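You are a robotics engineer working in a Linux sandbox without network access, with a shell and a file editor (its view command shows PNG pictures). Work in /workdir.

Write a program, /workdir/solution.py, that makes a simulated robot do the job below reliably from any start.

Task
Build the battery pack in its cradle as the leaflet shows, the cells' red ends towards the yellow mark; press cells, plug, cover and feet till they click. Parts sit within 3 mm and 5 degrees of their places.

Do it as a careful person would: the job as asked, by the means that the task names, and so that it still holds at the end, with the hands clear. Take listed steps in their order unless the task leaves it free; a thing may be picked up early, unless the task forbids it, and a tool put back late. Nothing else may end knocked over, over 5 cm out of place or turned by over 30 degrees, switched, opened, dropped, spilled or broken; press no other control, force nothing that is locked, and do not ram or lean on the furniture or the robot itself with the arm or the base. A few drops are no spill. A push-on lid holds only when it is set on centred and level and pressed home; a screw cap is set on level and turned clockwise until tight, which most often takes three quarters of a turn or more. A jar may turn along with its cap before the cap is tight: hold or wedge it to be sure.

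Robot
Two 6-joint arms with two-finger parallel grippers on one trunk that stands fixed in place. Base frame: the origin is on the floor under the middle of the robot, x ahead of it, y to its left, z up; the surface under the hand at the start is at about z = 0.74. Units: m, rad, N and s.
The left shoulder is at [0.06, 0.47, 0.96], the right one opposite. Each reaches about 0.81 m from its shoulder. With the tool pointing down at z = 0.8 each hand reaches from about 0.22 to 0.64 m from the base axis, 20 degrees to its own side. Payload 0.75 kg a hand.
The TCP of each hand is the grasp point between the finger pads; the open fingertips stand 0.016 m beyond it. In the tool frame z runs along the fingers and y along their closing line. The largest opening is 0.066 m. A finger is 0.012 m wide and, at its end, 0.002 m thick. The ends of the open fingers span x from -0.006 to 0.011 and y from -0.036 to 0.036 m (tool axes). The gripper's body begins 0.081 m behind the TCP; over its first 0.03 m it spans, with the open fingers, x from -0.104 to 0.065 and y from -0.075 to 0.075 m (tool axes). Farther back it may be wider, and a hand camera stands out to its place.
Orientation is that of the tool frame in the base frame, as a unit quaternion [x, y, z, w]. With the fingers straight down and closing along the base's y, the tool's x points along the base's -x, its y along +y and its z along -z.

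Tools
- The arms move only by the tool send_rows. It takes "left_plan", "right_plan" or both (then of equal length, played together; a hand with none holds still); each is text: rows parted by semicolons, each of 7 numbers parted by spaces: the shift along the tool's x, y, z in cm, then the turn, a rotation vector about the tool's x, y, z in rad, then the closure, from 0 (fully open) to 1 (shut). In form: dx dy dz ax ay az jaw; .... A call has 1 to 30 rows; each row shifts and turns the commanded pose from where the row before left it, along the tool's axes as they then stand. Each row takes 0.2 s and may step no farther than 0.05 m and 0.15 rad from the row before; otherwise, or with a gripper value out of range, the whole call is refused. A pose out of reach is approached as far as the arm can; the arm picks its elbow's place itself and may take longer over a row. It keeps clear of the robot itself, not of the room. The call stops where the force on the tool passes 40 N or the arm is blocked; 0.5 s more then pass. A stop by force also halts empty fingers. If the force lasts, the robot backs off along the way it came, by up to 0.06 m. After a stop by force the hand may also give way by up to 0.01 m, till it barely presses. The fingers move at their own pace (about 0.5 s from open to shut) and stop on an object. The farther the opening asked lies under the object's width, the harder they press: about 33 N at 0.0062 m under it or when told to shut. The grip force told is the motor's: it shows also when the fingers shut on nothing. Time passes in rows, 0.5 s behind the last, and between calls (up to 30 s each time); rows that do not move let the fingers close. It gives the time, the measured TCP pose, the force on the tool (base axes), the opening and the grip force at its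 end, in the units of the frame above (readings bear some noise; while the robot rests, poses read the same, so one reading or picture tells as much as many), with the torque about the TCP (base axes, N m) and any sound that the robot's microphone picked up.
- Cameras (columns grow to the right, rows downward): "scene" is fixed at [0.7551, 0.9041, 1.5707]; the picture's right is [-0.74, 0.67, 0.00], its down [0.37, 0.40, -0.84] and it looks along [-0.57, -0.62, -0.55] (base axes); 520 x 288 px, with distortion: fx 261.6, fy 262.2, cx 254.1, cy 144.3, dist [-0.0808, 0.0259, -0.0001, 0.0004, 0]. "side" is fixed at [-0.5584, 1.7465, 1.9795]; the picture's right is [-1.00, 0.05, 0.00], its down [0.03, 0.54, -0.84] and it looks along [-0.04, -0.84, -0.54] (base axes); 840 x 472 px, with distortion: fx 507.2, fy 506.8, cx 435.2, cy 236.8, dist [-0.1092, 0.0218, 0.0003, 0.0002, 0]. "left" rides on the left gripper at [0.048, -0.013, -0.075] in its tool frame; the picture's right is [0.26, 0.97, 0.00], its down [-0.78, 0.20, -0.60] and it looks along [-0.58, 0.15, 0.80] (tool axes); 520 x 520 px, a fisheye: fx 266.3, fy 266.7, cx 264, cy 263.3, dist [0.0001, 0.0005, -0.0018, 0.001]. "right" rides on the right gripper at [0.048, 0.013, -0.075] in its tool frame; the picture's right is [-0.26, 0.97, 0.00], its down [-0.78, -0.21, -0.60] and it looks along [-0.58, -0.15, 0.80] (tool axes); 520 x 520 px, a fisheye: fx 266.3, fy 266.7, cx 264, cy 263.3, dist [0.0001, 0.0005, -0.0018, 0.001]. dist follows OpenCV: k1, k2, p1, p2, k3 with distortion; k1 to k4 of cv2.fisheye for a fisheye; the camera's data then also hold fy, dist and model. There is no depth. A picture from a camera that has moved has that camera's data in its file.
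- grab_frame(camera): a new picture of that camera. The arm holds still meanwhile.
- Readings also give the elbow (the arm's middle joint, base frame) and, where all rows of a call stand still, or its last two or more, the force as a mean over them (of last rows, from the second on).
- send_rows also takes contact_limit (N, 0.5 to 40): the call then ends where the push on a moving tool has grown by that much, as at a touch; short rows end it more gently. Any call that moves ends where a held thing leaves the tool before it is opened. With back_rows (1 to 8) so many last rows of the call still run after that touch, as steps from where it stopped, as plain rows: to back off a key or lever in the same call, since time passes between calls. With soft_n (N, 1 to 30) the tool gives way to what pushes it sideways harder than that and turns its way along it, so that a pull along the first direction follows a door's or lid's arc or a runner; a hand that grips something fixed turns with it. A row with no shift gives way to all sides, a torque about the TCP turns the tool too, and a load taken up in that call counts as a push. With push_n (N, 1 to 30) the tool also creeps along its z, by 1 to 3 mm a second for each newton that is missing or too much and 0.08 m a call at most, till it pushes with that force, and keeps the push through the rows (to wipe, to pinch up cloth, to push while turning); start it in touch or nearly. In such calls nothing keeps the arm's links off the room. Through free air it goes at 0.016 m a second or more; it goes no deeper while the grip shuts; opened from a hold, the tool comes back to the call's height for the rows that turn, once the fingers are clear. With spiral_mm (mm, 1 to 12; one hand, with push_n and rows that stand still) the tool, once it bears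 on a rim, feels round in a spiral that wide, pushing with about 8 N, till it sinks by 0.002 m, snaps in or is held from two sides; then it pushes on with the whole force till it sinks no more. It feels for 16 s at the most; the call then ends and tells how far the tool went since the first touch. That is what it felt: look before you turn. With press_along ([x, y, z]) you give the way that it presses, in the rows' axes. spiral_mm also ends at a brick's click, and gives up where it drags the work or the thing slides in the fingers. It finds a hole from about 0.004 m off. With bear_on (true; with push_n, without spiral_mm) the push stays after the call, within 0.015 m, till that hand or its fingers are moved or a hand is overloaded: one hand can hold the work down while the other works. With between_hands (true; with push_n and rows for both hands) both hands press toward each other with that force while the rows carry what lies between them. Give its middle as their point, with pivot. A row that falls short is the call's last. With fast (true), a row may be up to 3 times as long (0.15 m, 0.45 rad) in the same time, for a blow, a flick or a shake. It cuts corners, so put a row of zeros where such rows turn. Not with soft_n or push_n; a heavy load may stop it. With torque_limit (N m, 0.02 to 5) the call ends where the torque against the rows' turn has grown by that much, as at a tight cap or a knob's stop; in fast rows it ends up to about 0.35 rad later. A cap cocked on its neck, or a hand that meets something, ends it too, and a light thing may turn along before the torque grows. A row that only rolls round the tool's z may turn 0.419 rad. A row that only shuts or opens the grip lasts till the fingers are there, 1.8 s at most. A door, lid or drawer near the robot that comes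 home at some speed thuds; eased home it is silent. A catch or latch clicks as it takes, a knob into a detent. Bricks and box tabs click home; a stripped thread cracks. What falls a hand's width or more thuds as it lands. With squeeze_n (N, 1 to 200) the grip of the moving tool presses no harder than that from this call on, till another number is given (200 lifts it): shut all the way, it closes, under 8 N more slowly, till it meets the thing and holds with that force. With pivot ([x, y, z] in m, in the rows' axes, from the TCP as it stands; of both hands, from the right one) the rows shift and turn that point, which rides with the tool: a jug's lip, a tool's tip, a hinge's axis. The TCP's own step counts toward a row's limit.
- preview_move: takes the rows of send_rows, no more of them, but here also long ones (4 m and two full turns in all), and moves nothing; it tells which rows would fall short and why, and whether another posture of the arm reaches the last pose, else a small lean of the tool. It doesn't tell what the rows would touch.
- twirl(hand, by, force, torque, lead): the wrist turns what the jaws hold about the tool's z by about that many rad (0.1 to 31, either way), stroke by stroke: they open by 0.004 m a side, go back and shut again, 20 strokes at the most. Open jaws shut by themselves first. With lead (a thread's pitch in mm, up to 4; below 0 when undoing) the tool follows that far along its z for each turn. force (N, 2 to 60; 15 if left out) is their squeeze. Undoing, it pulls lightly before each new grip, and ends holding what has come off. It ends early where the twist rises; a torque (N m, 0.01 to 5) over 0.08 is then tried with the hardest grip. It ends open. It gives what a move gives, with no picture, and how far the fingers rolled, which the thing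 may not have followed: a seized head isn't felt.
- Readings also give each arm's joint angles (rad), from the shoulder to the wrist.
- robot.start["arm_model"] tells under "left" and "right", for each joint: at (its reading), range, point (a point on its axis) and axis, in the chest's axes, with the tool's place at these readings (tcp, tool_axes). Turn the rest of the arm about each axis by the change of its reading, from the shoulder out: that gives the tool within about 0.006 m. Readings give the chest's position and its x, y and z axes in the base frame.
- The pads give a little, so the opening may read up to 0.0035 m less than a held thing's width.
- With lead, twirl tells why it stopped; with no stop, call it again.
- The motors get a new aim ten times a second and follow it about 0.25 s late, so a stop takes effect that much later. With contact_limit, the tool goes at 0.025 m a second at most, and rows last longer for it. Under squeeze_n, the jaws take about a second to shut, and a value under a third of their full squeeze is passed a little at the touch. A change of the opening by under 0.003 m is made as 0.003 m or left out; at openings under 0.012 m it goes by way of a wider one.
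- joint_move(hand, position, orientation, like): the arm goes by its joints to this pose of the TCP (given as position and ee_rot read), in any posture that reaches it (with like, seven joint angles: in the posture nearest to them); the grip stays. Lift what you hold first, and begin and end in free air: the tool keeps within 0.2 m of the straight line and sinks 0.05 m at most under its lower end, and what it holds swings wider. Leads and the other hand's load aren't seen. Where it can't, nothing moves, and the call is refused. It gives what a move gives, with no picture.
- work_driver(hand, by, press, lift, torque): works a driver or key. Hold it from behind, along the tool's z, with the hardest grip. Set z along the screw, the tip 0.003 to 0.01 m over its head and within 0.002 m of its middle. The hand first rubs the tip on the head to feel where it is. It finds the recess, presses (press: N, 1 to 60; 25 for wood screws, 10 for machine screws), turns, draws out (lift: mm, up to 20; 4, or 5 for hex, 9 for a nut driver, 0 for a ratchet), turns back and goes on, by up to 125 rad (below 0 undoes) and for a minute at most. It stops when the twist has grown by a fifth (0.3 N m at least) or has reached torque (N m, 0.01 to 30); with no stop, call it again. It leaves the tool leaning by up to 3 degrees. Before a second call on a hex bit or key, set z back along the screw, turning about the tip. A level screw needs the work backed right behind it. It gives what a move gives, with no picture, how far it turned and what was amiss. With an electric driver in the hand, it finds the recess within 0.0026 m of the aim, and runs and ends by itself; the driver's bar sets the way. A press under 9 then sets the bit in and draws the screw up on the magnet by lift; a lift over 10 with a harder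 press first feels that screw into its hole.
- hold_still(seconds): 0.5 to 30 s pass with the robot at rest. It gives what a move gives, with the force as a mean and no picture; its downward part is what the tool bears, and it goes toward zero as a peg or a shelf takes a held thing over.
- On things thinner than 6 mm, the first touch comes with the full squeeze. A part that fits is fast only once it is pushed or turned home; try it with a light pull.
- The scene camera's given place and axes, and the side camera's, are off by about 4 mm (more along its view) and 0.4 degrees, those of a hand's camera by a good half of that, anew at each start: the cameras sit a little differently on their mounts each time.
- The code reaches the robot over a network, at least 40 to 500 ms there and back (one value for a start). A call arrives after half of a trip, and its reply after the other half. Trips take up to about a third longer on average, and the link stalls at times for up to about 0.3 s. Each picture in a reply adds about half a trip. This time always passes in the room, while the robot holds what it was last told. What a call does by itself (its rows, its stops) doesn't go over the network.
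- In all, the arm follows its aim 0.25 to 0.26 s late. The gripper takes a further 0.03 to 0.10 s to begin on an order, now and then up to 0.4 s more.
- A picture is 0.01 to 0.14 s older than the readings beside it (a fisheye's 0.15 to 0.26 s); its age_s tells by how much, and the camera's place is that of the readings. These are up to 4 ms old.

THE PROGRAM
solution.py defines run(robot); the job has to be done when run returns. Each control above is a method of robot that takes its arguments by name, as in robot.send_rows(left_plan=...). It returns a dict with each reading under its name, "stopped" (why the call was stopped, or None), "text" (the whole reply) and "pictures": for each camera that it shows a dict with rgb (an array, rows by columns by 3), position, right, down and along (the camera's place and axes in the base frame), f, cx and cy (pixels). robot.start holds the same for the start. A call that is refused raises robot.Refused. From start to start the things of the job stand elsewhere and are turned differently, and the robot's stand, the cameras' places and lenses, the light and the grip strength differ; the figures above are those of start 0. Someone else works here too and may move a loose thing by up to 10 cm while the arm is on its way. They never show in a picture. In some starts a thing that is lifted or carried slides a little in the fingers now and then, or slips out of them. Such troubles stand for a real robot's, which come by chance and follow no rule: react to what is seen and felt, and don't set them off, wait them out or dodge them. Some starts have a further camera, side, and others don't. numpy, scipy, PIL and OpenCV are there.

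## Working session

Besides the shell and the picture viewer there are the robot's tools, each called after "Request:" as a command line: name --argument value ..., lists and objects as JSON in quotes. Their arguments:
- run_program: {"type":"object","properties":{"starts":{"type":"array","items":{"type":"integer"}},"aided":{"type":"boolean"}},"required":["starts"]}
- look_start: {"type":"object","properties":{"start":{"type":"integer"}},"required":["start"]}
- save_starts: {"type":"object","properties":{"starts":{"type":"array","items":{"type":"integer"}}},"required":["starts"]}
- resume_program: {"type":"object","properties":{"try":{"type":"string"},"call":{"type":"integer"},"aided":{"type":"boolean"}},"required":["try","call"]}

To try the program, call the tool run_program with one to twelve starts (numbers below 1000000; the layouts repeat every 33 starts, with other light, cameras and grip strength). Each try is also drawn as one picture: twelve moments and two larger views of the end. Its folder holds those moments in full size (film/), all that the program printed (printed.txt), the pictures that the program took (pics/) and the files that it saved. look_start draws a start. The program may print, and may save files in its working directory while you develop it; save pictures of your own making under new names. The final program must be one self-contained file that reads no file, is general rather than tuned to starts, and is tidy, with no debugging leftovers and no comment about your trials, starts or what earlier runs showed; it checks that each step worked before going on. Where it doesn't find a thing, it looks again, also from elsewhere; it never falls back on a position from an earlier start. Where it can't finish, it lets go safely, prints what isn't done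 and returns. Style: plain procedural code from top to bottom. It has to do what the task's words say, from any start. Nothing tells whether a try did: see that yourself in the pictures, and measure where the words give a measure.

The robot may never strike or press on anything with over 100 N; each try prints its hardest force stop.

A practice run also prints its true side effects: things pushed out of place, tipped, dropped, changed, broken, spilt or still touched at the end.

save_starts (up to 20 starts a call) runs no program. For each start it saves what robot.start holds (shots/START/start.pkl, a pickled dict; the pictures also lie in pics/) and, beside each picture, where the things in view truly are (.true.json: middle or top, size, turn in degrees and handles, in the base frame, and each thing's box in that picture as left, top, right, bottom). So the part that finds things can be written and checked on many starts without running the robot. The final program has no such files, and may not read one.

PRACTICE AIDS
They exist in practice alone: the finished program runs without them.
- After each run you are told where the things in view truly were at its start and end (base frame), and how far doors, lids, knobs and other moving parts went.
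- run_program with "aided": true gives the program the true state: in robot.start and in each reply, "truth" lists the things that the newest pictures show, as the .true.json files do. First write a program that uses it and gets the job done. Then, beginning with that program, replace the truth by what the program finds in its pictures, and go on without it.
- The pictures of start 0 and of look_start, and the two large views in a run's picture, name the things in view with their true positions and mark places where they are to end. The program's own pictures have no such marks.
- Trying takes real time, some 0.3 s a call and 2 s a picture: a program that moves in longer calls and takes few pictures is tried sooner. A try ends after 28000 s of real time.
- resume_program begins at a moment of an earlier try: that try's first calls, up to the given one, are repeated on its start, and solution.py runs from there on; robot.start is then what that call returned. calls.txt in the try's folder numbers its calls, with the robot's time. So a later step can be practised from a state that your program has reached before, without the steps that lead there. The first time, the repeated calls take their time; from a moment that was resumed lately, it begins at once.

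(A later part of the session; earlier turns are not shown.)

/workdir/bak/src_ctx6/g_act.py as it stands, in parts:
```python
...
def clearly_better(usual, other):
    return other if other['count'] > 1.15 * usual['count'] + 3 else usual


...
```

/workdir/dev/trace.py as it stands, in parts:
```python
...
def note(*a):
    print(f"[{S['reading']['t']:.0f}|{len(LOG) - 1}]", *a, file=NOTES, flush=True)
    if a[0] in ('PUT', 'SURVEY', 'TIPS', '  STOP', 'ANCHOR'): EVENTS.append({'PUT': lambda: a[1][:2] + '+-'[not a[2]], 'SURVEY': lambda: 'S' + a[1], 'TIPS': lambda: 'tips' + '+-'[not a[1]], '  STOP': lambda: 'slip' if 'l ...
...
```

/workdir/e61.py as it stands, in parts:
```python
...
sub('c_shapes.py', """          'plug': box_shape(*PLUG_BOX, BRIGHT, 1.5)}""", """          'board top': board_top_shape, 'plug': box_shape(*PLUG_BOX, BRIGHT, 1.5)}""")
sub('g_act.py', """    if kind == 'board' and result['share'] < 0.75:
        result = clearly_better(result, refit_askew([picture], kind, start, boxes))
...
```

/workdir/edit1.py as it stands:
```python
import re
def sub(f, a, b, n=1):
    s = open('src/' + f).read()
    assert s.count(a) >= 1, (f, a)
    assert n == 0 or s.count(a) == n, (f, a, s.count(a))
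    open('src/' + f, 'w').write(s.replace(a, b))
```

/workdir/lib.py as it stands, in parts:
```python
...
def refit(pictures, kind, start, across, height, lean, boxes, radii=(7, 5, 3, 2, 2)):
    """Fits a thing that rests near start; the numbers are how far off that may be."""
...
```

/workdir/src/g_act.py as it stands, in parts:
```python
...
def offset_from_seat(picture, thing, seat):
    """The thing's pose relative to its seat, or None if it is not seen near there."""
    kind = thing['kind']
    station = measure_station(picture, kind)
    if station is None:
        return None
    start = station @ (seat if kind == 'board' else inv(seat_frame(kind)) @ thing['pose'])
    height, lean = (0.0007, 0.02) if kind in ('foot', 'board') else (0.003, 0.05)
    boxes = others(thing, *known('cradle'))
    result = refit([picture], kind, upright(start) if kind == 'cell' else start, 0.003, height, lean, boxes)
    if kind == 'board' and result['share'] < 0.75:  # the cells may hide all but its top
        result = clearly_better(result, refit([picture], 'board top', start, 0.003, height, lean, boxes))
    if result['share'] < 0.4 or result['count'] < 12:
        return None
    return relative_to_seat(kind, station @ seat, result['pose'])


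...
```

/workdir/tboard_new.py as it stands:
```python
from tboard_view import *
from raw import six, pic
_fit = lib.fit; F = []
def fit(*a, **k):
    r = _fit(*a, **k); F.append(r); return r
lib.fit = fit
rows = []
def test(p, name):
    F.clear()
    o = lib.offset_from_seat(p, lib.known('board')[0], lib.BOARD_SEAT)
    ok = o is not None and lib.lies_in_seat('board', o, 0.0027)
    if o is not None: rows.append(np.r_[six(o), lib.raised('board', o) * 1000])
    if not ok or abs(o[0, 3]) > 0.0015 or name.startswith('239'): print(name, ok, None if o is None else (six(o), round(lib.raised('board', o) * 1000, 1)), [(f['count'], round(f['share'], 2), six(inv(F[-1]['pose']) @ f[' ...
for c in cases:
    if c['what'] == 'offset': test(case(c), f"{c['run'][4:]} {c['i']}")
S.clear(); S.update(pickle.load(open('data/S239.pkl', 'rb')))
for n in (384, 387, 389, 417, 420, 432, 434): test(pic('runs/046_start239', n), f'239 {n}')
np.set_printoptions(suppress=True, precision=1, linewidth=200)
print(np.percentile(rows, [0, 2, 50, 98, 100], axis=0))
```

```bash
cd /workdir && cat > e62.py <<'EOF'
from edit1 import sub
sub('g_act.py', """        result = clearly_better(result, refit([picture], 'board top', start, 0.003, height, lean, boxes))
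    if result['share'] < 0.4 or result['count'] < 12:
""", """        result = clearly_better(result, refit([picture], 'board top', start, 0.003, height, lean, boxes))
    if result['share'] < (0.55 if kind == 'board' else 0.4) or result['count'] < 12:
""")
EOF
./py e62.py && ./build.sh && timeout 250 ./py tboard_new.py | cut -c1-100; cat dev/trace.py | head -120; cat dev/state.py dev/cont.py
```

```text
start147 93 True (array([-1.6,  1.3, -0. ,  3.1,  0.2,  0. ]), np.float64(0.2)) [(139, np.float64(0.
start150 81 True (array([-1.6, -0.2,  0.1,  0. , -0.1, -0.1]), np.float64(0.2)) [(137, np.float64(0.
start170 81 True (array([ 2.6,  1.1, -0. ,  2.3,  0.3,  0.4]), np.float64(0.3)) [(129, np.float64(0.
start204 83 True (array([-1.9,  0.5, -0.1,  1.6, -0.2,  0. ]), np.float64(0.2)) [(137, np.float64(0.
start214 76 False (array([ 4.1,  0.8,  0. ,  1.4, -0. ,  0.4]), np.float64(0.1)) [(120, np.float64(0
start217 108 True (array([ 2.4,  1.4,  0. ,  2.6,  0.1, -0.2]), np.float64(0.1)) [(113, np.float64(0
start220 86 True (array([ 1.5,  0.7, -0. ,  1.8, -0.1, -0. ]), np.float64(0.1)) [(138, np.float64(0.
239 384 True (array([-0. , -0.1,  0.3,  0.1, -0.6, -0. ]), np.float64(1.0)) [(81, np.float64(0.57), 
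239 387 True (array([-0.4, -0.1,  0.2,  0.1, -0.3,  0. ]), np.float64(0.5)) [(76, np.float64(0.54), 
239 389 True (array([-0.2, -0.2,  0.3,  0.1, -0.5, -0.1]), np.float64(0.8)) [(81, np.float64(0.57), 
239 417 False None [(28, np.float64(0.2), np.float64(0.8)), (35, np.float64(0.28), np.float64(0.0))]
239 420 False None [(20, np.float64(0.14), np.float64(0.0)), (28, np.float64(0.22), np.float64(0.0))
239 432 False None [(23, np.float64(0.16), np.float64(1.4)), (59, np.float64(0.47), np.float64(0.0))
239 434 False None [(27, np.float64(0.19), np.float64(0.2)), (27, np.float64(0.21), np.float64(0.0))
[[-1.9 -2.  -0.1 -4.2 -0.8 -0.6 -0. ]
 [-1.6 -1.7 -0.1 -3.7 -0.6 -0.2  0. ]
 [-0.2  0.7  0.   1.6  0.   0.   0.2]
 [ 2.5  1.5  0.3  3.6  0.6  0.3  1. ]
 [ 4.1  1.6  0.3  3.9  0.7  0.4  1.1]]


import pickle, time, traceback
np.set_printoptions(linewidth=200, suppress=True, precision=1)
LOG, FITS, TRUTH, EVENTS, CUR = [], [], [], [], {}
LIMIT = [8, 16]
NOTES = open('notes.txt', 'w')
def note(*a):
    print(f"[{S['reading']['t']:.0f}|{len(LOG) - 1}]", *a, file=NOTES, flush=True)
    if a[0] in ('PUT', 'SURVEY', 'TIPS', '  STOP', 'ANCHOR'): EVENTS.append({'PUT': lambda: a[1][:2] + '+-'[not a[2]], 'SURVEY': lambda: 'S' + a[1], 'TIPS': lambda: 'tips' + '+-'[not a[1]], '  STOP': lambda: 'slip' if 'left the' in a[1] else 'STOP', 'ANCHOR': lambda: 'anchor'}[a[0]]())
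_look = look
def look(hand):
    raw = call(S['robot'].grab_frame, camera=hand)
    if 'heard' in raw.get('text', ''): note('  SAID (look)', [l for l in raw['text'].split('\n') if 'heard' in l])
    p = prepare(hand, raw['pictures'][hand], opening(hand))
    p['index'] = len(LOG)
    LOG.append({k: v for k, v in p.items() if k not in ('smooth', 'free', 'rgb')})
    LOG[-1].update(t=S['reading']['t'], truth=raw.get('truth'), things=[dict(t) for t in S.get('things', [])])
    return p
_fit = fit
def fit(pictures, shape, start, spread, boxes=(), *a, **k):
    r = _fit(pictures, shape, start, spread, boxes, *a, **k)
    o = shape(apply(inv(r['pose']), eye(pictures[0])[:3, 3])).astype(np.float32) if len(pictures) == 1 else None
    FITS.append(dict(r, pics=[p.get('index') for p in pictures], outline=o, start=start, spread=spread, boxes=boxes))
    return r
def six(M): return untwist(M) * [1000, 1000, 1000, 1 / DEG, 1 / DEG, 1 / DEG]
def lean(M): return int(np.degrees(np.arccos(min(1, -M[2, 2]))))
_plan = plan_seating
def plan_seating(things, seats, park=False):
    p = _plan(things, seats, park)
    if np.isfinite(p['cost']):
        note('PLAN', things[0]['kind'], p['hand'], 'spot' if p['spot'] else f"seat{p['seat']}", f"cost {p['cost']:.1f} lean", lean(p['from'] @ p['grasp']), lean(p['to'] @ p['grasp']), 'from', p['from'][:3, 3] * 1000, 'to', p['to'][:3, 3] * 1000)
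    else: note('PLAN', things[0]['kind'], 'none')
    return p
_track = track
def track(picture, thing):
    before = thing['pose']; n = len(FITS)
    ok = _track(picture, thing)
    r = max(FITS[n:], key=lambda r: r['count'])
    note(' track', ok, six(inv(before) @ r['pose']), r['count'], f"{r['share']:.2f}")
    return ok
_grip = measure_grip
def measure_grip(picture, thing):
    before = thing['grip']; n = len(FITS)
    ok = _grip(picture, thing)
    note(' grip', ok, six(inv(before) @ thing['grip']), [(f['count'], round(float(f['share']), 2)) for f in FITS[n:]], f"w {picture['opening'] * 1000:.1f}")
    return ok
_station = measure_station
def measure_station(picture, kind, held=None):
    n = len(FITS); before = seat_frame(kind)
    r = _station(picture, kind, held)
    CUR['station'] = before if r is None else r
    if r is None: EVENTS.append('GONE')
    note(' station', None if r is None else six(inv(before) @ r), 'play', six(inv(before) @ seat_frame(kind))[[0, 1, 5]], [(f['count'], round(float(f['share']), 2)) for f in FITS[n:]])
    return r
_settle = settle
def settle(hand, goal, *a, **k):
    r = _settle(hand, goal, *a, **k)
    e = tool(hand) @ inv(goal)
    note(' settle', (tool(hand)[:3, 3] - goal[:3, 3]) * 1000, rotvec(e[:3, :3]) / DEG)
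    return r
_send = send
def send(paths, **options):
    r = _send(paths, **options)
    if r['stopped']: note('  FELT' if 'push_n' in options else '  STOP', r['stopped'][:170])
    if 'heard: pop' in r.get('text', ''): EVENTS.append('POP')
    for line in r.get('text', '').split('\n'):
        if not line.startswith(('t:', 'left', 'right', 'chest', 'stopped', 'stops so')) and 'stops so far' not in line: note('  SAID', line[:150])
    return r
_push = push
def push(hand, force, *a, **k):
    r = _push(hand, force, *a, **k)
    if CUR.get('seat') is not None:
        t = CUR['plan']['thing']; F = inv(CUR['station'])
        at = (tool(hand) @ t['grip'])[:3, 3] if opening(hand) > 0.005 or t['kind'] == 'board' else apply(tool(hand), TIP.mean(0))
        note('  push', -force[2], (apply(F, at) - CUR['seat'][:3, 3]) * 1000, r[hand + '_wrist_force'][2])
    return r
_take = take
def take(plan):
    CUR['plan'] = plan; CUR['seat'] = None
    r = _take(plan)
    note('TAKE', r, apply(inv(plan['thing']['grip']), TIP).round(4).ravel() * 1000 if r else '')
    return r
_lower = lower_into_seat
def lower_into_seat(hand, thing, seat):
    CUR['seat'] = seat; c = S['clicks']
    r = _lower(hand, thing, seat); note('LOWER', r, 'clicks', S['clicks'] - c); return r
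_feel = feel_round
def feel_round(hand):
    _feel(hand); t = CUR['plan']['thing']; EVENTS.append('spiral')
    note('  push', 'spiral', (apply(inv(CUR['station']), (tool(hand) @ t['grip'])[:3, 3]) - CUR['seat'][:3, 3]) * 1000, 0)
_offset = offset_from_seat
def offset_from_seat(*a):
    r = _offset(*a); note(' offset', None if r is None else six(r), FITS[-1]['count'], f"{FITS[-1]['share']:.2f}"); return r
_tips = press_with_fingertips
def press_with_fingertips(*a):
    r = _tips(*a); note('TIPS', r); return r
_put = put_in
def put_in(plan, seat):
    entered = _put(plan, seat); r = plan['thing']['placed']; note('PUT', plan['thing']['kind'], r)
    CUR['bad'] = CUR.get('bad', 0) + (not r)
    if CUR['bad'] > LIMIT[0]: raise Exception('too many bad puts')
    return entered
MOVES = []
_learn = learn_friction
def learn_friction(hand):
    goal, lead = S['goal'][hand]
    MOVES.append(dict(hand=hand, t=S['reading']['t'], goal=goal, lead=lead, aim=joints(hand, S['aim'][hand]), read=read_joints(hand), band=S['band'][hand].copy(), w=opening(hand), jaw=S['jaw'][hand]))
    _learn(hand)
_jaw = set_jaw
def set_jaw(hand, width, **k):
    r = _jaw(hand, width, **k)
    if width > 0: note(' jaw', f"{width * 1000:.1f} {opening(hand) * 1000:.1f}")
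    if width > 0.024 and opening(hand) < S['jaw'][hand] - 0.0015: EVENTS.append('stall')
    return r
_anchor = anchor
def anchor(hand):
    if LOG: note('ANCHOR', hand, tool(hand)[:3, 3] * 1000)
    _anchor(hand)
_inspect = inspect

import base64, zlib, pickle
def restore(robot):
    S.clear()
    S.update(robot=robot, reading=dict(robot.start), sightings={}, failed=[], clicks=0, slipped=False, doubt=False, goal={}, marks={})
    S.update(pickle.loads(zlib.decompress(base64.b64decode(b'eJztnQl8DdcawBNuktqD0OJZilpqF7VV5pBIHtKSoF5tJcvlRlbJjVd7hKRJ3FivJSgVa6motlRbDKptXnmaUCJII7W+WoIUtTXvfjdOnExm5s5yNzLf7/eJe+fcb875z5kz35w53zdxqmWJdxyMMlPfRucSOWFCjFobo4cPqjD1BK1eVz8iNjxqasdxQZHR6o7hsWHakIDo6ICpel31cdHqoMiIGG10bJBWv1SvczKW1OtcIoJLiizV+zok6L0cA/Uf6Yfq2/g6+jon6DUuOqdg7dQoNfyk0oSe+uSkkq2VdY599IMHDx5UbBDjP74OWn1gslfn4r++d39l0mR62NSTg27UCEM312gH3kiPp7cVfeh6qWgO3SmxeR3tXj39dHXLnwu9NUhv+JnOKTpkokar1zhrqkAtNNXIOtQ1WH1vS5Oa0xrPR2vWX3xr/8FRaIZrow1OQVF0fMIT3+IjGfTTNV4j3O5Gof3aDx8GTF9Mg9VYnVN4ZGyEFgBpKnPbPqZxLDoWPwb5FA24s+zRcNR8E5X63ZaRqPqmbscuBA1Ev7w2enGnK6HoeMNU76fZwUbbmte47U1LCnp7bMa7tOvHGcc61umPgtf+dGL+jZl0y8Y5eVXaj0Yr26ve7r1fg76K2TPknavDUUldVYEBEcFcVa3k65xoND5+XEjcw9w3A+hzD2dN2qf9kq7qPfvU3Jsb6Xuq2lv9fk9Cj+DrpSvR7e8jO7eN0dGVB6CiI7VDkcs3tX57+OMndJWkky3uOK6mt3z4SZd9fy1G7/f6KnPKgXUoel7vExFt4zgb97wG/7sZfX5Yq6Goy7EtE/+6uIEesnZ0ncSsZNqvoO32tF5B9JKEXvOdT0ylByW+uiDWQY1a6GeEX9oyDc2mhwZ8rZtGp3c8md+jxjj0+Jdl/ZwqhyDPpqGdamT5INfXvzuUkzznGQ7noOiA4DA1S5dQ+apKahIXXWnV/lcyp9DDt9dZlF9ciByeCXV9gNvkL/PRkJLv6anPyuHtDu6Xa3tP2P78cxm5jQ64/PWg8MxVxL79eTlj161iOKcCIiaqo2NY6prq62+oq6vh1On2/NTRuLGcOJ7aL/h3J1c+za3skeE5yOPse0keY1K2e+QfOO4RWHTH4+7SqhTWG/49PRYevtdn4eHYPlAOK/wOfi/VvnvHf1CxmR2oPYGIevDEj+q1IpCa3kVL/XY5nnr6xXwq4fpis6hlCQpniDkqDIW3EeuqtDQDu1ijAscXjaGl+QlhSPZH4KgwlMcQPjMZwvltrwytwY+rjVihjVjZGJZcZ4Qx/PuzuR5zCjZ7qOr/7JE46KbHPPQK9UNuA8pF244aUNODStk6mDrqOZ6qnjeZ2vzdHOqnpJSXliGMj6BiGPqpm3uMOK7x2LF6hUfnrG89vlT95rFqjQN1vnsdqkl2C2pc6FvUJ07/pArWvU817z2JCvp1OjX060Qqet5Ck5ygDFOhD1uLH24jk6FH1ZzSc43JEMqAkv6OKfuWYNhn1AJjX4VyTIWxwFr8cBv5xismwxv+e23GcKrjYkrVOZVa+EEy1Sg1wXjOQ1mmWosd2UZT/iF5TYHt1mSI9biTjhrZLYm6FDiPilocR92fPdU4dkJ5Uq3FjdlGvusyU2E79hUtyRDOx+ZVPyrVHT3nUpOPz6I+avdvam1SJPXV5YnGaxD8hlS8X7hOdd3Vn/rH8HeMam2GptQaDKfUjC/VStNmUA1ztFTnbuGUz2I1NfbWWCrGd4TxWg6/A98IFGxhtSVDIWoNhlg/i4+mDudPos70CaIK00ZTTg+GGZkAH+AEvwUfE9TWDMF/I30/PhXDkNyHUD+bHN/g8xzvkdSKdH8qo3ggdWSMJ3Xum97UnfruRt8SeIENkh8obIMyUBbU0gyhn0Abxail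GMIYhxX6JXwH7N57pS8Vpu5JxR/uTKU1bUvtnPG60UeHvsymsA3KQFlQSzLEbZSipvxrKQyxkmMdZtfuaCuqX5um1PsJr1IRv9ei4F4HxgQ2hW1QBsqCWpqhpUUoQ1LJsY5kV5xag6p33YkaueiJ8Z4RxlY2hW1QBsqC2pqBXBHCkKnkWAdKstu2/ppHzuhc4703XKPYFLZBGSgLau02wxhHqlx7Qu+FSMVjHfbvgR/JbnjrPcY5DLjWsylsgzJQHtQcXIQKk59cnmy+Dd+9EFY81pH+PbAg2YEvAXbZlJwnArUEKzYp4XSPQ6UzJOe+SIZ8isc60rcHFmADswO7cHzYlDxmoJbgxSbc/J5zFGuTi6EpxWMd078HLsAHOPH5DMz7BkvwYhPghJ8/kWpOhkLvhfD5yuLfmzwnJntUpbDaC0Mx/jRTyPFQzL0QlOU6jmIYYpVHRrg8q6MHU+UwBJF6L0SerxWdIYjUeyGx+2HjZ02GIJZiaC2xB4YgXAytXQ8pYi8MX2RRGMoXhaF5RGEoXxSG5hGFoXxRGMoXhaF8URjKF4WhfFEYyheFoXxRGMoXhaF8URjKF4WhPKko98v4Wba5nwWAVBSG+Jmp0GdS5Z9Ncc+rVzSGfM9G8VoGPr5sLCsCQ+YaHDHP6PE6XPgt23NnsF9RGDLjz4SuFSH5MtcPVESGfPEcbGuWSL7k+i+2NVUVlaGptXNYyXWI8HuuOOCKyhDWbmIl13CSitfDQj+F851tLRi5L6k+kj2LqXWxZIwE2xpZWJcN/RTOd641iZgdXo9o6zabU4TG/GBlW6sNMROw5h/6ItfaWOwD4XWxtm63OUVoTDgzTgArxOtAvAn0Rb412tgPwuuzbd1uc4qUWBVSIU4KYlUg1oIvVgD7QdZeS2wNERt3RirE60HMFMT8mIpZwX4QjlexdbvNKVJyZGCFuEeI2yPjzrhip0pzyzyLm7J1u80lcmNIIX6UjH/ki+HDfhCO37N1280lUnOMYCXjcIXEkpJ+kq3bbi7hO4+78eS6wYrjwcXENGMfydZtN4fIyeuw/FxKqf6RnyAqth7+D2rr9ptDzJUrqNqOBUaWpnI8YF+ImefhRRZz51vyyuHPNYL9IVvmGzG3WCpnFVfOG+wP2SrnjSXE2gxB4f/wHait228OsVTOqorEEESqb8OWxw/nRsM5v6AceR4rDMszhBxpWLm4kdcT+Auf4ToDauu2m0ukMoTzFCvzukFyI/0a+Aufwd8BtXXbzSFSxkPmfQqb/0JyI/1r+Aufwe8GtXX7zSFir8uYIfjPWNn8aJIbeZ8Hf3G+KlBbt98cIjbXEjCE+zisXPdzJDdm7iqcrwrU1u03h4hlCPMJWPnmFUhu5LwXma8K1NbtN4eIYQjzWlhNzW+R3Mj5VzJfFait2y9XxFxPoL9hZc5Zs82zktzI5wBkvipQWzOQK2KuJyRDtmcnzPl+khv5PIrMV2XtPEuWEDHnMcmQ6xkeFzfyuSiZrwrU1gzkipTnoXD94HuWzMaNfD5P5qsCtTUDuSKFIVx/4frBt6aBba0nXidC5tQBtTUDuSI1/yGMkzBe8q2tYVtzjPeJOb4Ma0Wk5D/EOXLh+gvXD741Xmzrul4mhlx+jan8h8z88Di3uZh3jrws6w/Z/BqSoRBlMhSar6giMBSjwJBt7TWfvMwMheQ/ZMsLX5EZmoqj4FL8rpayMRQVjyGI2FzwzFxjCkPp+Q9xPng2hkL2+zIxBGEykJITXmxu35eNoRyRex4rDKWJwlC+KAzli8JQvigM5YvCUL4oDOWLwlC+KAzli8JQvtgbQ3gPLqm2ro8QsTZDU3l3mAxhTk/qvpjvFJFea36xJ4ZMfmIYwnuGseL5VFDuuUHzvAMMxF4YQjuBmeH7Ms/IMBM+myQ/hWF5hljhezZ7ZJ9VGMY+azM3Q+DD/B2zz1Zshvf6QJuhP/ExZF4bmOWYz+jkPicRIvbk25S0M5aTo1CGzOsS7p+W4MdWB3PZlSolfWYv6zmNn12S5dkYMtc1kOe40PUfQoW5TsQeGD5/Z9zecnUrOTe5x0OufF5C1iFJfT8ic12Avaw/JNrD8HOM53qZ9gnNica1Hk7OWMlcE2BP62Bx/lbs6xBarl18DPE6fb51mc+f1YtjyFy7aYt3tpoS3A5T9yx8DPF7ufnWBzMVj5dsDMlzn8nPVu8OJoX9XZUwNpa9/yD9FdwuIQz58iNh5Rsvmesn2PjZ6h3WIKRPXH5sKvEb2XxmnK+ZK5YC2DHz8LHlR8JxE3zrh0luzFgAzM+W71I3xZDvfZCmYnqAHaz3x8qWHwnU1Dp2+Iu5MWNSMD/o66DW5gfjDqOf9WG+35rvHcNicxyy5UcSEk+B+xxe00jGRmF+ENsCaguG5JjH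3Mb9vvDY0vVIQuKicFwsW34ktrgenIcPK9nnmDF6cAzABsRYgdoTw/IsyypsExNbRiqOp+WLLyMZkn2OGSsKYwTEWIEtUOsSFMaQT8QwxHmQsEJ8D1+cIxdDZswyxFhBrBrE/IFaghOfCHlPNJ+IZUjmiRQSb4v3w8cQYtUg5g9in0HNR4ddmHNf5LVWij2xuRuAHeSRw2oq7pttny8qQ7a5MLxNSr5NyCOHlS//gJA22RND5rwWlGFjR8zLlrmuiGFI5hDhyycHPC3NRKwwGbI9vyR9Gj6GuC9KZQh55LBy5ZMDnrbkxSbl+2FZH7qs/2JZhpBTCfJ3YeXLC2RbamWF7XkKm+8slCP8Xg5DZm4vrvxUtiNWXtgZsvvQpFqLIV+eNNtRKyt8c+5s9yGkMPmR81PmZsjG03qU+EXqcwsQthgozNGSDEm1FBcxwnjGVMpQaAwTGa+O1RL5Il8UhuR4xhVjh99Jwpw/JpX5TMMceUtfRIZssZ6YD9v8ManMOWW4r4X5F5g/gHsxuH+D+w/wn8H/A/8Frr9SGNoDRyZDtmsC851ibPPHpLLNKcM8FszDwDwC3IvBfRzch4AfDX6gVH72xpA8V8nxjMkHf0fOH5PKNacM81kwHwP3snA/DPdzcD8C/rQchrbmSDIkrwvM8YzkgxmR88ekcs0pw7wgzGvBPADMK8B9MdzXQX7hl4Uh+Q4h5niG30WCFRiR88fMd5KxzSnD/CrMD8L8FszPQL56yLcul5+tOZL+CR7/2MYz/C4SrMCInLcjlWtOGfjBPCvME8J7EyDvP+Stl8LKnhhijkyfmOsZGShmROZeJZXMx0rO5UH/A37w/g54/wS8P0FOn7Mnji8qQzaObO3Ta/WBOlVgQLRar3HWVPF1SNBrqn2kH6pv4+vom+rrn6jXuOoqBXbRJyeVfFtZ5zhDP3jw4EHFBjH+4+tgsJHs+XF70q4jKeX2yvU9jygGFYOKwQpkUIxFyxpk/pB7T0INcol9GWT7Vo5Btg0i7HHX5aUwyLrRNgY5LMow6Mj9I/a9sBQot4FDTBp0FGdPgEGRYv8GTR1lOzDI06UUg4pBxaDlDDpwGTRpm6MWnAbFVkXgRUqMwZJfs+9Gmj3j7yXX0GoGJVvkNCi1I3IYLFdH+QYlNlmoPcWgfIN2X0HBFm1m78W8HVUMirX4shgUbk8xaC2DIuwpBu3BoCR3jrc6EgzyN87sBiU4nBXQIO90n/kMcmwVZJDVoiyDbPY5dibJIF/tFYOKwYpjUNSeHPjleRmh+xBgkFF3E00ybZDxU7YmSDPowFpejkGWWRnbG2QUEYBQiMEyFOVV0LTBcnYFGSR7Dn9Bk65j2WI8vxBoj7FjEwZNWmMrJ8odZjco04LlDZrXnkPpwGd2g6UH2nwGhfY0AQbFnKumLVrQYMln2W0useJY9gvZBplfyDXI+4VYg+WGaHsziA+IOXpMqUFzdUFs0Dx2nhs0sz3zG1REEQ4xLnV21mpCIibG6Mfq28zUt9GpQkMigvU656DogOAwtV6nioqMUes1lM45KiwgSB2sT4o1FNOM0TnFaNRhYXrNB+VXSat8VYl6Td1kr7iHLeoeujwqHn2u//zrzsWFyMthbBd1p0R6QcrFwI0n8tG+9VlZDsWFNFp0d+zh9Hj0br9OMxsWJaNro8av2d9oC91j9aTgZq1SUEqQe8ybRQkocvqR5ef/LkRZIZnRj+5eRfztu42ghZpxyTrVxOiQKJb13M9r+t/699x0G6+jvd/0GPRGfj9UdVkll6tNLqC+O5N7uTitQVebNnk9sdEI5P5IHffEUGO3BX7TdrcbTjsMiHHNvdQJTVv3/rmLhvJnf9Zd3b1wDJp0f8KqlI3X6Wb9dy/ddW29oJrqVDHqAC1vNXFxpoG384ekroiIp5lmhXUE4eWM1XQJ0qiDQom+oAqS3hVer356/IMPLnB2hT/G3/p11L3NnF2h7sF3Z/qMuSawKyRpNHyV3P3Z6gezfi+kv71ZuNyl+zT601njevTftBstd249rZPjh2jjEJ95viOm0YWHR2341dCI0x2m9Gtd+TXa4UKHgKZujejANm41Gm/aTR/qGtfon8f70wdb+dTYZrAX53WCPuiWIKySkVI6AJdF/L8GqhE1O3yRyvG722hzVZ83YiulCKphyVHXfCjtgL+6/XjtRsHcB3y01/31G9T7OQ/46jd8z6wMMtMBnxmmTmv4qJDOip98Nzg2hd7bbG6To57p9PgerXofzY5HXw6YtLU4KoXOyE1+5GdohPOJbHR6NmU4z+af/yr/1gG3v9o96eyVjjzRyOAFHU4eiA9wn/Mfgz2Hn5wqzagdb8EDfsN/b5OE67sQ0yL+n/0c8PbheTtPjuQ+4PuSm3ZrcSgNcR1w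3Si/5n8ON9MBb3IxU7fqnOFA9lzqv3WCJ5o7rO0XdMO9KEPbqcDxUQJ67csHbt5zPFHV8PHbig2VjVvw3UK/BXkHHBZdcnqtTmt0/PL28VC+++DG+8MX1EK9HxwtMNijDzZ3HRffShhOWQecc4g3/wHXOWsiw4LV0SZGdve3vfrs265FW/7lmJdvQLY+03Pk+Y2ByGd02zzvn08j56dF1S4b+oNuyNU5C7dp0d2uK77qOqQvfTNwxODW1bfTXUd+7rY2D6HsVfPb1N4WiPq/2WjII0N5/daWlxZnCL7IY78kKHKKySrPuFbjtLp3IQpomFCj9p2j9NXD87a8WTARTaleMGTgrbPo3+u1e9feOYrSTw/s09RQLrdltSlP9sfRDX4YWq/x+iy6xpPEotYf+NOhXnVzqI1zUPt3dJV3Gar85uzpewK2iqyyqfPq7eMfb51r4Prfhw+0c9vF0a7vHmqR/PUsetPRPV5vDDiNxhf8uUXdLg7dqZe5/oChXObIhx2GVquFWlZZdso57xP62tm4iz8ZyuPduz8c4/yDobLBrvW+T39V6HklsLIb/ujazfvULTTg1y47U+tn04Xpjj32NFiC3LYm6P+TewGlffPqwOx62ejMNX/3tNO30C3Pg//yqqVFy1YVbExwP0XXz8rx885cUlrZVX0fd1lnGARuO4dd6/w/M5OtdSRkxiE0gh4X8tD1bwORhWtcfrtSlE192zk7Z9/aE+itqW9sLjIQvbJk3beZhnL13HQZbidC0Ae73Ls96P0ZqtvhsUd9w2e8e7827ZbdM9hpXu3w7gzh7inuuYGRAdHBJnpujYHvFD7eHIUa/Zzz+RlD1XZsDl+kOxhNDw+YXr/mO7loyJNfev5uqMK6z+a21X4dhfqmT7ziXSeMrnn6bpo+dDu9Zvn2pKG9wtCPW2Jn5e+Kphtmrt+dZyi/8dDjiSdOia2yKiosdqKJGq88FHz/dE0dPWxSz6eaj8+hlEYF3sPybiC/aj+Ghd4oQIvC87qn3I9Hx1WfXumbd4P+JeuB96Z159DGYv8JaX2/oXXao/0LDD3gcfrI+816pKLgHZTPe83moPC8vh123BZd4wmRkVoTNVbXuvNW4alcdKr6kqFnfW7Sg1e03N/gah96g3/UrNAl59HaXU1b5PjcRCu3dsuGchmzC+fG7RpNh++8rmq6LZeOcdi06ErfMeio77ZPu/t0RV2P5B0z3DOgZSE7w7wWiu3DV/krS9db2WteaCH9+tRPLy/2zKT3PKKnq6p2RzP3/jr0lz9Poo6Turdd4pmJ3Bs0Hw7lTgZdObjvB1e02/XIyqynZ+nWEdT5d890Q1ljKqk2LG+GKjWef8Fw4UNr29+ZXX+b8MqqYzv+H9Qm8Q0='))))
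    for k in ('strangers', 'bare'): S[k] = np.repeat(np.repeat(S[k], 10, 0), 10, 1)[:MAP.shape[0], :MAP.shape[1]]
    S['former'] = []
    for t in S['things']:
        if 'seat' in t: t['seat'] = next(s for s in FAR_ROW + NEAR_ROW + FOOT_SEATS + [BOARD_SEAT, PLUG_SEAT, COVER_SEAT, SHELL_SEAT] if np.allclose(s, t['seat']))
    S['aim'] = {hand: read_pose(hand) for hand in HANDS}
    S['jaw'] = {hand: 0.0 if S['reading'][hand + '_grasp_force'] > 10 else opening(hand) for hand in HANDS}
    for hand in HANDS: anchor(hand)

def run(robot):
    restore(robot)
    look_around()
    print('undone', build_pack())
    for hand in HANDS: go_to_rest(hand)
```

```bash
cd /workdir && ls runs/046_start238; head -c 600 runs/046_start238/calls.txt; echo; for s in 238 242 247 248; do echo == $s; grep -n -i "stop" runs/046_start$s/calls.txt | cut -c1-260 | head -5; done
```

```text
calls.txt
film
film.png
pics
printed.txt
solution.py
1 0.8 s joint_move
2 1.6 s joint_move
3 3.4 s send_rows
4 3.5 s grab_frame
5 3.8 s grab_frame
6 6.5 s send_rows
7 6.6 s grab_frame
8 6.8 s grab_frame
9 9.3 s send_rows
10 9.4 s grab_frame
11 9.6 s grab_frame
12 12.3 s send_rows
13 12.4 s grab_frame
14 12.6 s grab_frame
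15 46.3 s send_rows
16 52.0 s send_rows
17 52.1 s grab_frame
18 59.4 s send_rows
19 62.4 s send_rows
20 62.5 s grab_frame
21 67.5 s send_rows
22 73.1 s send_rows
23 73.2 s grab_frame
24 80.4 s send_rows
25 82.8 s send_rows
26 83.0 s grab_frame
27 116.7 s send_rows
28 116.8 s grab_frame
29 118.3 s send_rows
30 118.4 s grab_frame

== 238
== 242
== 247
== 248
```

```bash
cd /workdir && grep -h -B3 "  STOP" runs/04[2-4]_start*/notes.txt | grep -v "left the" | cut -c1-170 | head -70
```

```text
[398|58]  track True [ 0.4 -0.3  0.4 -0.  -0.5 -0.1] 85 1.00
[403|58]  settle [-0.3  1.3  0.7] [ 0.1 -0.1 -0.3]
[404|58]  settle [-0.2 -0.7 -1. ] [ 0.2  0.2 -0.3]
--
[453|71]  settle [ 2.   0.3 -0.5] [ 0.  -0.3  0. ]
[456|72]  grip True [ 2.5 -0.1  1.3 -0.   1.5 -0.3] [(25, 0.46), (53, 0.96)] w 16.7
[456|72] TAKE True [ -6.2   0.1  -0.4 -13.9   0.1  -4.6]
--
[256|36]  settle [-0.7 -0.8 -0.5] [-0.   0.1  0.1]
[259|37]  grip True [ 0.6 -0.4  0.1  0.   0.4  0.1] [(53, 0.98), (51, 0.96)] w 17.0
[259|37] TAKE True [-3.7  0.4 -2.1  4.9  0.4 -4.2]
--
[358|52]  track True [-0.1 -0.  -0.  -0.  -0.  -0.1] 226 1.00
[361|52]  settle [ 0.  -0.3 -0.3] [-0.1  0.1  0.2]
[367|52]  settle [ 0.4 -1.2  1.7] [-0.1 -0.4 -0.2]
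[368|52]   STOP stopped in row 1 (left hand): the force on the tool passed its limit at 40 N (the readings are from after the stop); the commanded pose is now the measure
--
[429|64]  track True [ 1.1 -1.2  0.6 -0.1 -0.2  0.1] 136 0.59
[431|64]  settle [ 0.8 -1.   0.3] [-0.2  0.  -0.1]
[436|64]  settle [ 0.1 -0.6  1.2] [ 0.4 -0.4 -0.5]
[437|64]   STOP stopped in row 1 (left hand): the force on the tool passed its limit at 40 N (the readings are from after the stop); the commanded pose is now the measure
--
[442|69]  settle [ 2.7 -0.7  9.1] [-0.3 -0.9 -0.2]
[442|70]  track True [-0.1 -0.2  0.5  0.   0.8  0.3] 80 0.94
[445|70]  settle [ 0.5 -0.1  2.9] [ 0.1 -0.4  0.2]
[447|70]   STOP stopped in row 3 (left hand): the force on the tool passed its limit at 40 N (the readings are from after the stop); the commanded pose is now the measure
--
[280|28]  track True [-0.2 -0.3 -0.7  0.1  0.1 -0. ] 200 0.99
[282|28]  settle [ 0.2  1.  -1. ] [ 0.1 -0.1  0.2]
[284|28]  settle [-0.2  0.7 -0. ] [0.4 0.2 0.2]
--
[746|105]  settle [ 2.1  0.3 -0.3] [-0.  -0.4  0.1]
[749|106]  grip True [ 0.9 -0.4  0.2  0.5 -0.1 -0.1] [(134, 1.0), (136, 1.0)] w 57.2
[749|106] TAKE True [-17.8   0.4   3.1  -9.3   0.4   5.5]
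--
[118|13]  settle [-0.7 -1.3 -0.5] [-0.3  0.4 -0. ]
[121|14]  grip True [-1.   0.1 -0.4  0.   0.2 -0.6] [(61, 1.0), (61, 1.0)] w 16.8
[121|14] TAKE True [ 6.2 -0.1 -2.7 14.9  0.  -4.1]
--
[634|76]  jaw 23.0 23.0
[639|77]  grip True [ 0.8 -0.2  1.1  0.  -0.9 -0.8] [(45, 0.94), (45, 0.94)] w 16.9
[639|77] TAKE True [-10.2   0.   -4.9  -1.7   0.2  -2.8]
--
[109|13]  track True [ 0.1  0.1 -0.2 -0.8  0.1  0. ] 228 0.96
[110|13]  settle [0.7 0.3 0.8] [-0.1  0.2  0.4]
[111|13]  settle [-0.4 -0.5  0.8] [ 0.   0.2 -0. ]
--
[165|23]  track True [-0.5 -0.6  1.1 -0.5  0.   0. ] 185 0.85
[168|23]  settle [ 0.6 -0.1  1.3] [ 0.1  0.  -0.1]
[172|23]  settle [-0.5  0.3 -0.2] [0.  0.1 0.2]
--
[232|33]  settle [ 0.7 -1.2  2.2] [-0.1 -0.2  0.1]
[235|34]  grip True [ 0.1 -0.5  1.  -0.2 -0.  -0. ] [(167, 0.94), (167, 0.94)] w 57.2
[235|34] TAKE True [ 3.1  0.5  2.7 -5.4  0.5  5. ]
--
[712|114]  settle [ 0.6 -0.6  0.3] [-0.2  0.   0.2]
[715|115]  grip True [ 2.1 -0.1  1.   0.2 -0.1 -0.3] [(79, 0.78), (96, 0.97)] w 57.2
[715|115] TAKE True [-71.7  -0.2   8.  -79.6  -0.3   4. ]
```

```bash
cd /workdir && cat build.sh; tail -42 dev/trace.py | cut -c1-220
```

```text
#!/bin/bash
# usage: build.sh [dev-file ...]  -> solution.py
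cd /workdir
cat src/[a-z]_*.py "$@" > solution.py
cat src/[a-z]_*.py > lib.py
python3 -m py_compile solution.py
_learn = learn_friction
def learn_friction(hand):
    goal, lead = S['goal'][hand]
    MOVES.append(dict(hand=hand, t=S['reading']['t'], goal=goal, lead=lead, aim=joints(hand, S['aim'][hand]), read=read_joints(hand), band=S['band'][hand].copy(), w=opening(hand), jaw=S['jaw'][hand]))
    _learn(hand)
_jaw = set_jaw
def set_jaw(hand, width, **k):
    r = _jaw(hand, width, **k)
    if width > 0: note(' jaw', f"{width * 1000:.1f} {opening(hand) * 1000:.1f}")
    if width > 0.024 and opening(hand) < S['jaw'][hand] - 0.0015: EVENTS.append('stall')
    return r
_anchor = anchor
def anchor(hand):
    if LOG: note('ANCHOR', hand, tool(hand)[:3, 3] * 1000)
    _anchor(hand)
_inspect = inspect
def inspect(thing):
    r = _inspect(thing); note('INSPECT', r, [t['pose'][2, :3] for t in known(thing['kind'])]); return r
_survey = survey
def survey(pictures):
    _survey(pictures)
    note('SURVEY', ''.join(str(len(known(k))) for k in COUNT) + ('' if known('shell', True) or not any('seat' in t for t in S['things']) else 'out'))
    CUR['surveys'] = CUR.get('surveys', 0) + 1
    if CUR['surveys'] > LIMIT[1]: raise Exception('too many surveys')
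_closely = search_closely
def search_closely(kind):
    _closely(kind); note('CLOSELY', kind, missing(kind)); EVENTS.append('close' + '+-'[missing(kind) > 0])
_top = find_on_top
def find_on_top(pictures, kind, *a):
    n = missing(kind); _top(pictures, kind, *a); note('ONTOP', kind, n, missing(kind), S['things'][-1]['pose'][:3, 3] * 1000); EVENTS.append('top' + '+-'[missing(kind) == n])
_home = press_home
def press_home(picture, thing, seat):
    CUR['plan'] = dict(CUR.get('plan', {}), thing=thing); CUR['seat'] = seat
    r = _home(picture, thing, seat); note('HOME', r, thing['placed']); return r
_run = run
def run(robot):
    try: _run(robot)
    except Exception: traceback.print_exc(file=__import__('sys').stdout)
    finally:
        keep = {k: S[k] for k in S if k not in ('robot', 'reading')}
        pickle.dump(dict(pics=LOG, fits=FITS, S=keep, moves=MOVES), open('log.pkl', 'wb'))
        print(' '.join(EVENTS), 'clicks', S['clicks'], 'cpu', round(time.process_time()))
```

```bash
cd /workdir && cat > dev/repick.py <<'EOF'

_lies = lies_in_seat
REJECT = [3]
def lies_in_seat(kind, offset, across):
    r = _lies(kind, offset, across)
    if kind == 'board' and across < 0.005:
        note('VERDICT', r)
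        if REJECT[0]:
            REJECT[0] -= 1; return False
    return r
STEPS = STEPS[:4]
EOF
./build.sh dev/trace.py dev/repick.py
```

```text
(no output)
```

Request:
run_program --starts '[239,214,203]'

```text
start 239: the program ran to its end; ended at 798 s after 432 calls; force stops 0; side effects: none; picture: runs/047_start239/film.png
truly, at the start (base frame, m): battery shell middle [0.466, 0.287, 0.747], turned 161.0 degrees; protection board middle [0.383, 0.06, 0.753], turned -93.0 degrees; battery cell middle [0.428, 0.018, 0.749], turned 110.0 degrees; battery cell middle [0.327, -0.195, 0.749], turned -167.0 degrees; battery cell middle [0.444, 0.102, 0.754], turned 168.0 degrees; battery cell middle [0.51, -0.031, 0.755], turned -91.0 degrees; battery cell middle [0.516, 0.131, 0.755], turned 108.0 degrees; battery cell middle [0.56, 0.048, 0.749], turned -129.0 degrees; plug block middle [0.569, -0.029, 0.748], turned 33.0 degrees; battery cover middle [0.434, -0.12, 0.75], turned -3.0 degrees; rubber foot middle [0.538, -0.275, 0.746], turned 140.0 degrees; rubber foot middle [0.55, -0.192, 0.746], turned 32.0 degrees; cell holder middle [0.344, 0.062, 0.745], turned -93.0 degrees; leaflet middle [0.721, 0.001, 0.873], turned -93.0 degrees; laptop drive middle [0.492, 0.425, 0.795], turned -125.0 degrees; dusty fan middle [0.447, -0.42, 0.746], turned -78.0 degrees
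truly, at the end (base frame, m): battery shell middle [0.492, 0.051, 0.753], turned -90.0 degrees; protection board middle [0.492, 0.059, 0.758], turned -90.0 degrees; battery cell middle [0.507, 0.13, 0.759], turned -90.0 degrees; battery cell middle [0.507, -0.01, 0.758], turned -90.0 degrees; battery cell middle [0.478, 0.13, 0.758], turned -90.0 degrees; battery cell middle [0.478, -0.01, 0.758], turned -90.0 degrees; battery cell middle [0.507, 0.06, 0.759], turned -90.0 degrees; battery cell middle [0.478, 0.06, 0.758], turned -90.0 degrees; plug block middle [0.569, -0.029, 0.748], turned 33.0 degrees; battery cover middle [0.434, -0.12, 0.75], turned -3.0 degrees; rubber foot middle [0.538, -0.275, 0.746], turned 140.0 degrees; rubber foot middle [0.55, -0.192, 0.746], turned 32.0 degrees; laptop drive middle [0.492, 0.425, 0.795], turned -125.0 degrees; dusty fan middle [0.447, -0.42, 0.746], turned -78.0 degrees; thumb nut middle [0.49, -0.548, 0.781], turned -90.0 degrees; drive holder middle [0.492, 0.425, 0.753], turned -125.0 degrees
S1116112 S1116112 S1116112 sh+ ce+ ce+ ce+ ce+ ce+ ce+ bo- S1116012 close+ bo- bo+ S1116112 clicks 6 cpu 117

start 214: the program ran to its end; ended at 673 s after 393 calls; force stops 0; side effects: none; picture: runs/047_start214/film.png
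truly, at the start (base frame, m): battery shell middle [0.438, 0.206, 0.747], turned 1.0 degrees; protection board middle [0.36, -0.005, 0.753], turned -85.0 degrees; battery cell middle [0.567, 0.075, 0.749], turned 111.0 degrees; battery cell middle [0.32, 0.268, 0.749], turned 13.0 degrees; battery cell middle [0.437, -0.084, 0.753], turned -163.0 degrees; battery cell middle [0.303, 0.103, 0.753], turned -98.0 degrees; battery cell middle [0.275, -0.212, 0.749], turned -90.0 degrees; battery cell middle [0.553, -0.081, 0.752], turned -36.0 degrees; plug block middle [0.507, -0.323, 0.748], turned -87.0 degrees; battery cover middle [0.457, -0.237, 0.75], turned 5.0 degrees; rubber foot middle [0.424, -0.306, 0.746], turned -143.0 degrees; rubber foot middle [0.557, -0.141, 0.746], turned 170.0 degrees; cell holder middle [0.321, -0.008, 0.745], turned -85.0 degrees; dusty fan middle [0.447, -0.47, 0.746], turned -78.0 degrees; laptop drive middle [0.492, 0.375, 0.795], turned -125.0 degrees
truly, at the end (base frame, m): battery shell middle [0.491, 0.0, 0.753], turned -90.0 degrees; protection board middle [0.491, 0.008, 0.758], turned -90.0 degrees; battery cell middle [0.477, 0.079, 0.758], turned -90.0 degrees; battery cell middle [0.506, 0.079, 0.758], turned -90.0 degrees; battery cell middle [0.477, -0.061, 0.758], turned -90.0 degrees; battery cell middle [0.506, 0.009, 0.758], turned -90.0 degrees; battery cell middle [0.506, -0.061, 0.759], turned -89.0 degrees; battery cell middle [0.477, 0.009, 0.758], turned -90.0 degrees; plug block middle [0.507, -0.323, 0.748], turned -87.0 degrees; battery cover middle [0.457, -0.237, 0.75], turned 5.0 degrees; rubber foot middle [0.557, -0.141, 0.746], turned 170.0 degrees; dusty fan middle [0.447, -0.47, 0.746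], turned -78.0 degrees; laptop drive middle [0.492, 0.375, 0.795], turned -125.0 degrees; green network lead middle [0.465, 0.515, 0.743]; drive holder middle [0.492, 0.375, 0.753], turned -125.0 degrees; thumb nut middle [0.49, -0.598, 0.781], turned -90.0 degrees
S1116112 S1116112 sh+ ce+ ce+ ce+ ce+ ce+ ce+ bo- bo- bo- bo+ S1116112 clicks 6 cpu 74

start 203: the program ran to its end; ended at 846 s after 491 calls; force stops 1, the hardest at 40 N; side effects: none; picture: runs/047_start203/film.png
truly, at the start (base frame, m): battery shell middle [0.392, 0.139, 0.747], turned -11.0 degrees; protection board middle [0.381, -0.068, 0.753], turned -86.0 degrees; battery cell middle [0.504, -0.154, 0.755], turned -64.0 degrees; battery cell middle [0.304, 0.027, 0.755], turned 43.0 degrees; battery cell middle [0.43, -0.183, 0.749], turned 98.0 degrees; battery cell middle [0.327, -0.171, 0.753], turned 98.0 degrees; battery cell middle [0.551, -0.034, 0.753], turned 148.0 degrees; battery cell middle [0.579, -0.115, 0.749], turned 132.0 degrees; plug block middle [0.457, -0.488, 0.748], turned -62.0 degrees; battery cover middle [0.433, -0.329, 0.75], turned 7.0 degrees; rubber foot middle [0.577, -0.184, 0.746], turned 1.0 degrees; rubber foot middle [0.376, -0.251, 0.746], turned 17.0 degrees; laptop drive middle [0.492, 0.275, 0.795], turned -125.0 degrees; cell holder middle [0.342, -0.071, 0.745], turned -86.0 degrees; drive holder middle [0.492, 0.275, 0.753], turned -125.0 degrees; green plug middle [0.542, 0.369, 0.746], turned -90.0 degrees
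truly, at the end (base frame, m): battery shell middle [0.492, -0.101, 0.753], turned -90.0 degrees; protection board middle [0.492, -0.091, 0.758], turned 90.0 degrees; battery cell middle [0.478, -0.092, 0.758], turned -90.0 degrees; battery cell middle [0.478, -0.162, 0.758], turned -89.0 degrees; battery cell middle [0.507, -0.022, 0.759], turned -90.0 degrees; battery cell middle [0.507, -0.092, 0.758], turned -90.0 degrees; battery cell middle [0.507, -0.162, 0.759], turned -90.0 degrees; battery cell middle [0.478, -0.022, 0.759], turned -90.0 degrees; plug block middle [0.457, -0.488, 0.748], turned -62.0 degrees; battery cover middle [0.433, -0.329, 0.75], turned 7.0 degrees; rubber foot middle [0.577, -0.184, 0.746], turned 1.0 degrees; rubber foot middle [0.376, -0.251, 0.746], turned 17.0 degrees; green network lead middle [0.466, 0.415, 0.743]; dusty fan middle [0.447, -0.57, 0.746], turned -78.0 degrees; laptop drive middle [0.492, 0.275, 0.795], turned -125.0 degrees; drive holder middle [0.492, 0.275, 0.753], turned -125.0 degrees
S1116112 S1116112 slip S1116112 STOP S1116112 sh+ ce+ ce+ ce+ ce+ ce+ slip S1116112 ce+ bo- bo- bo- bo+ S1116112 clicks 6 cpu 135
```

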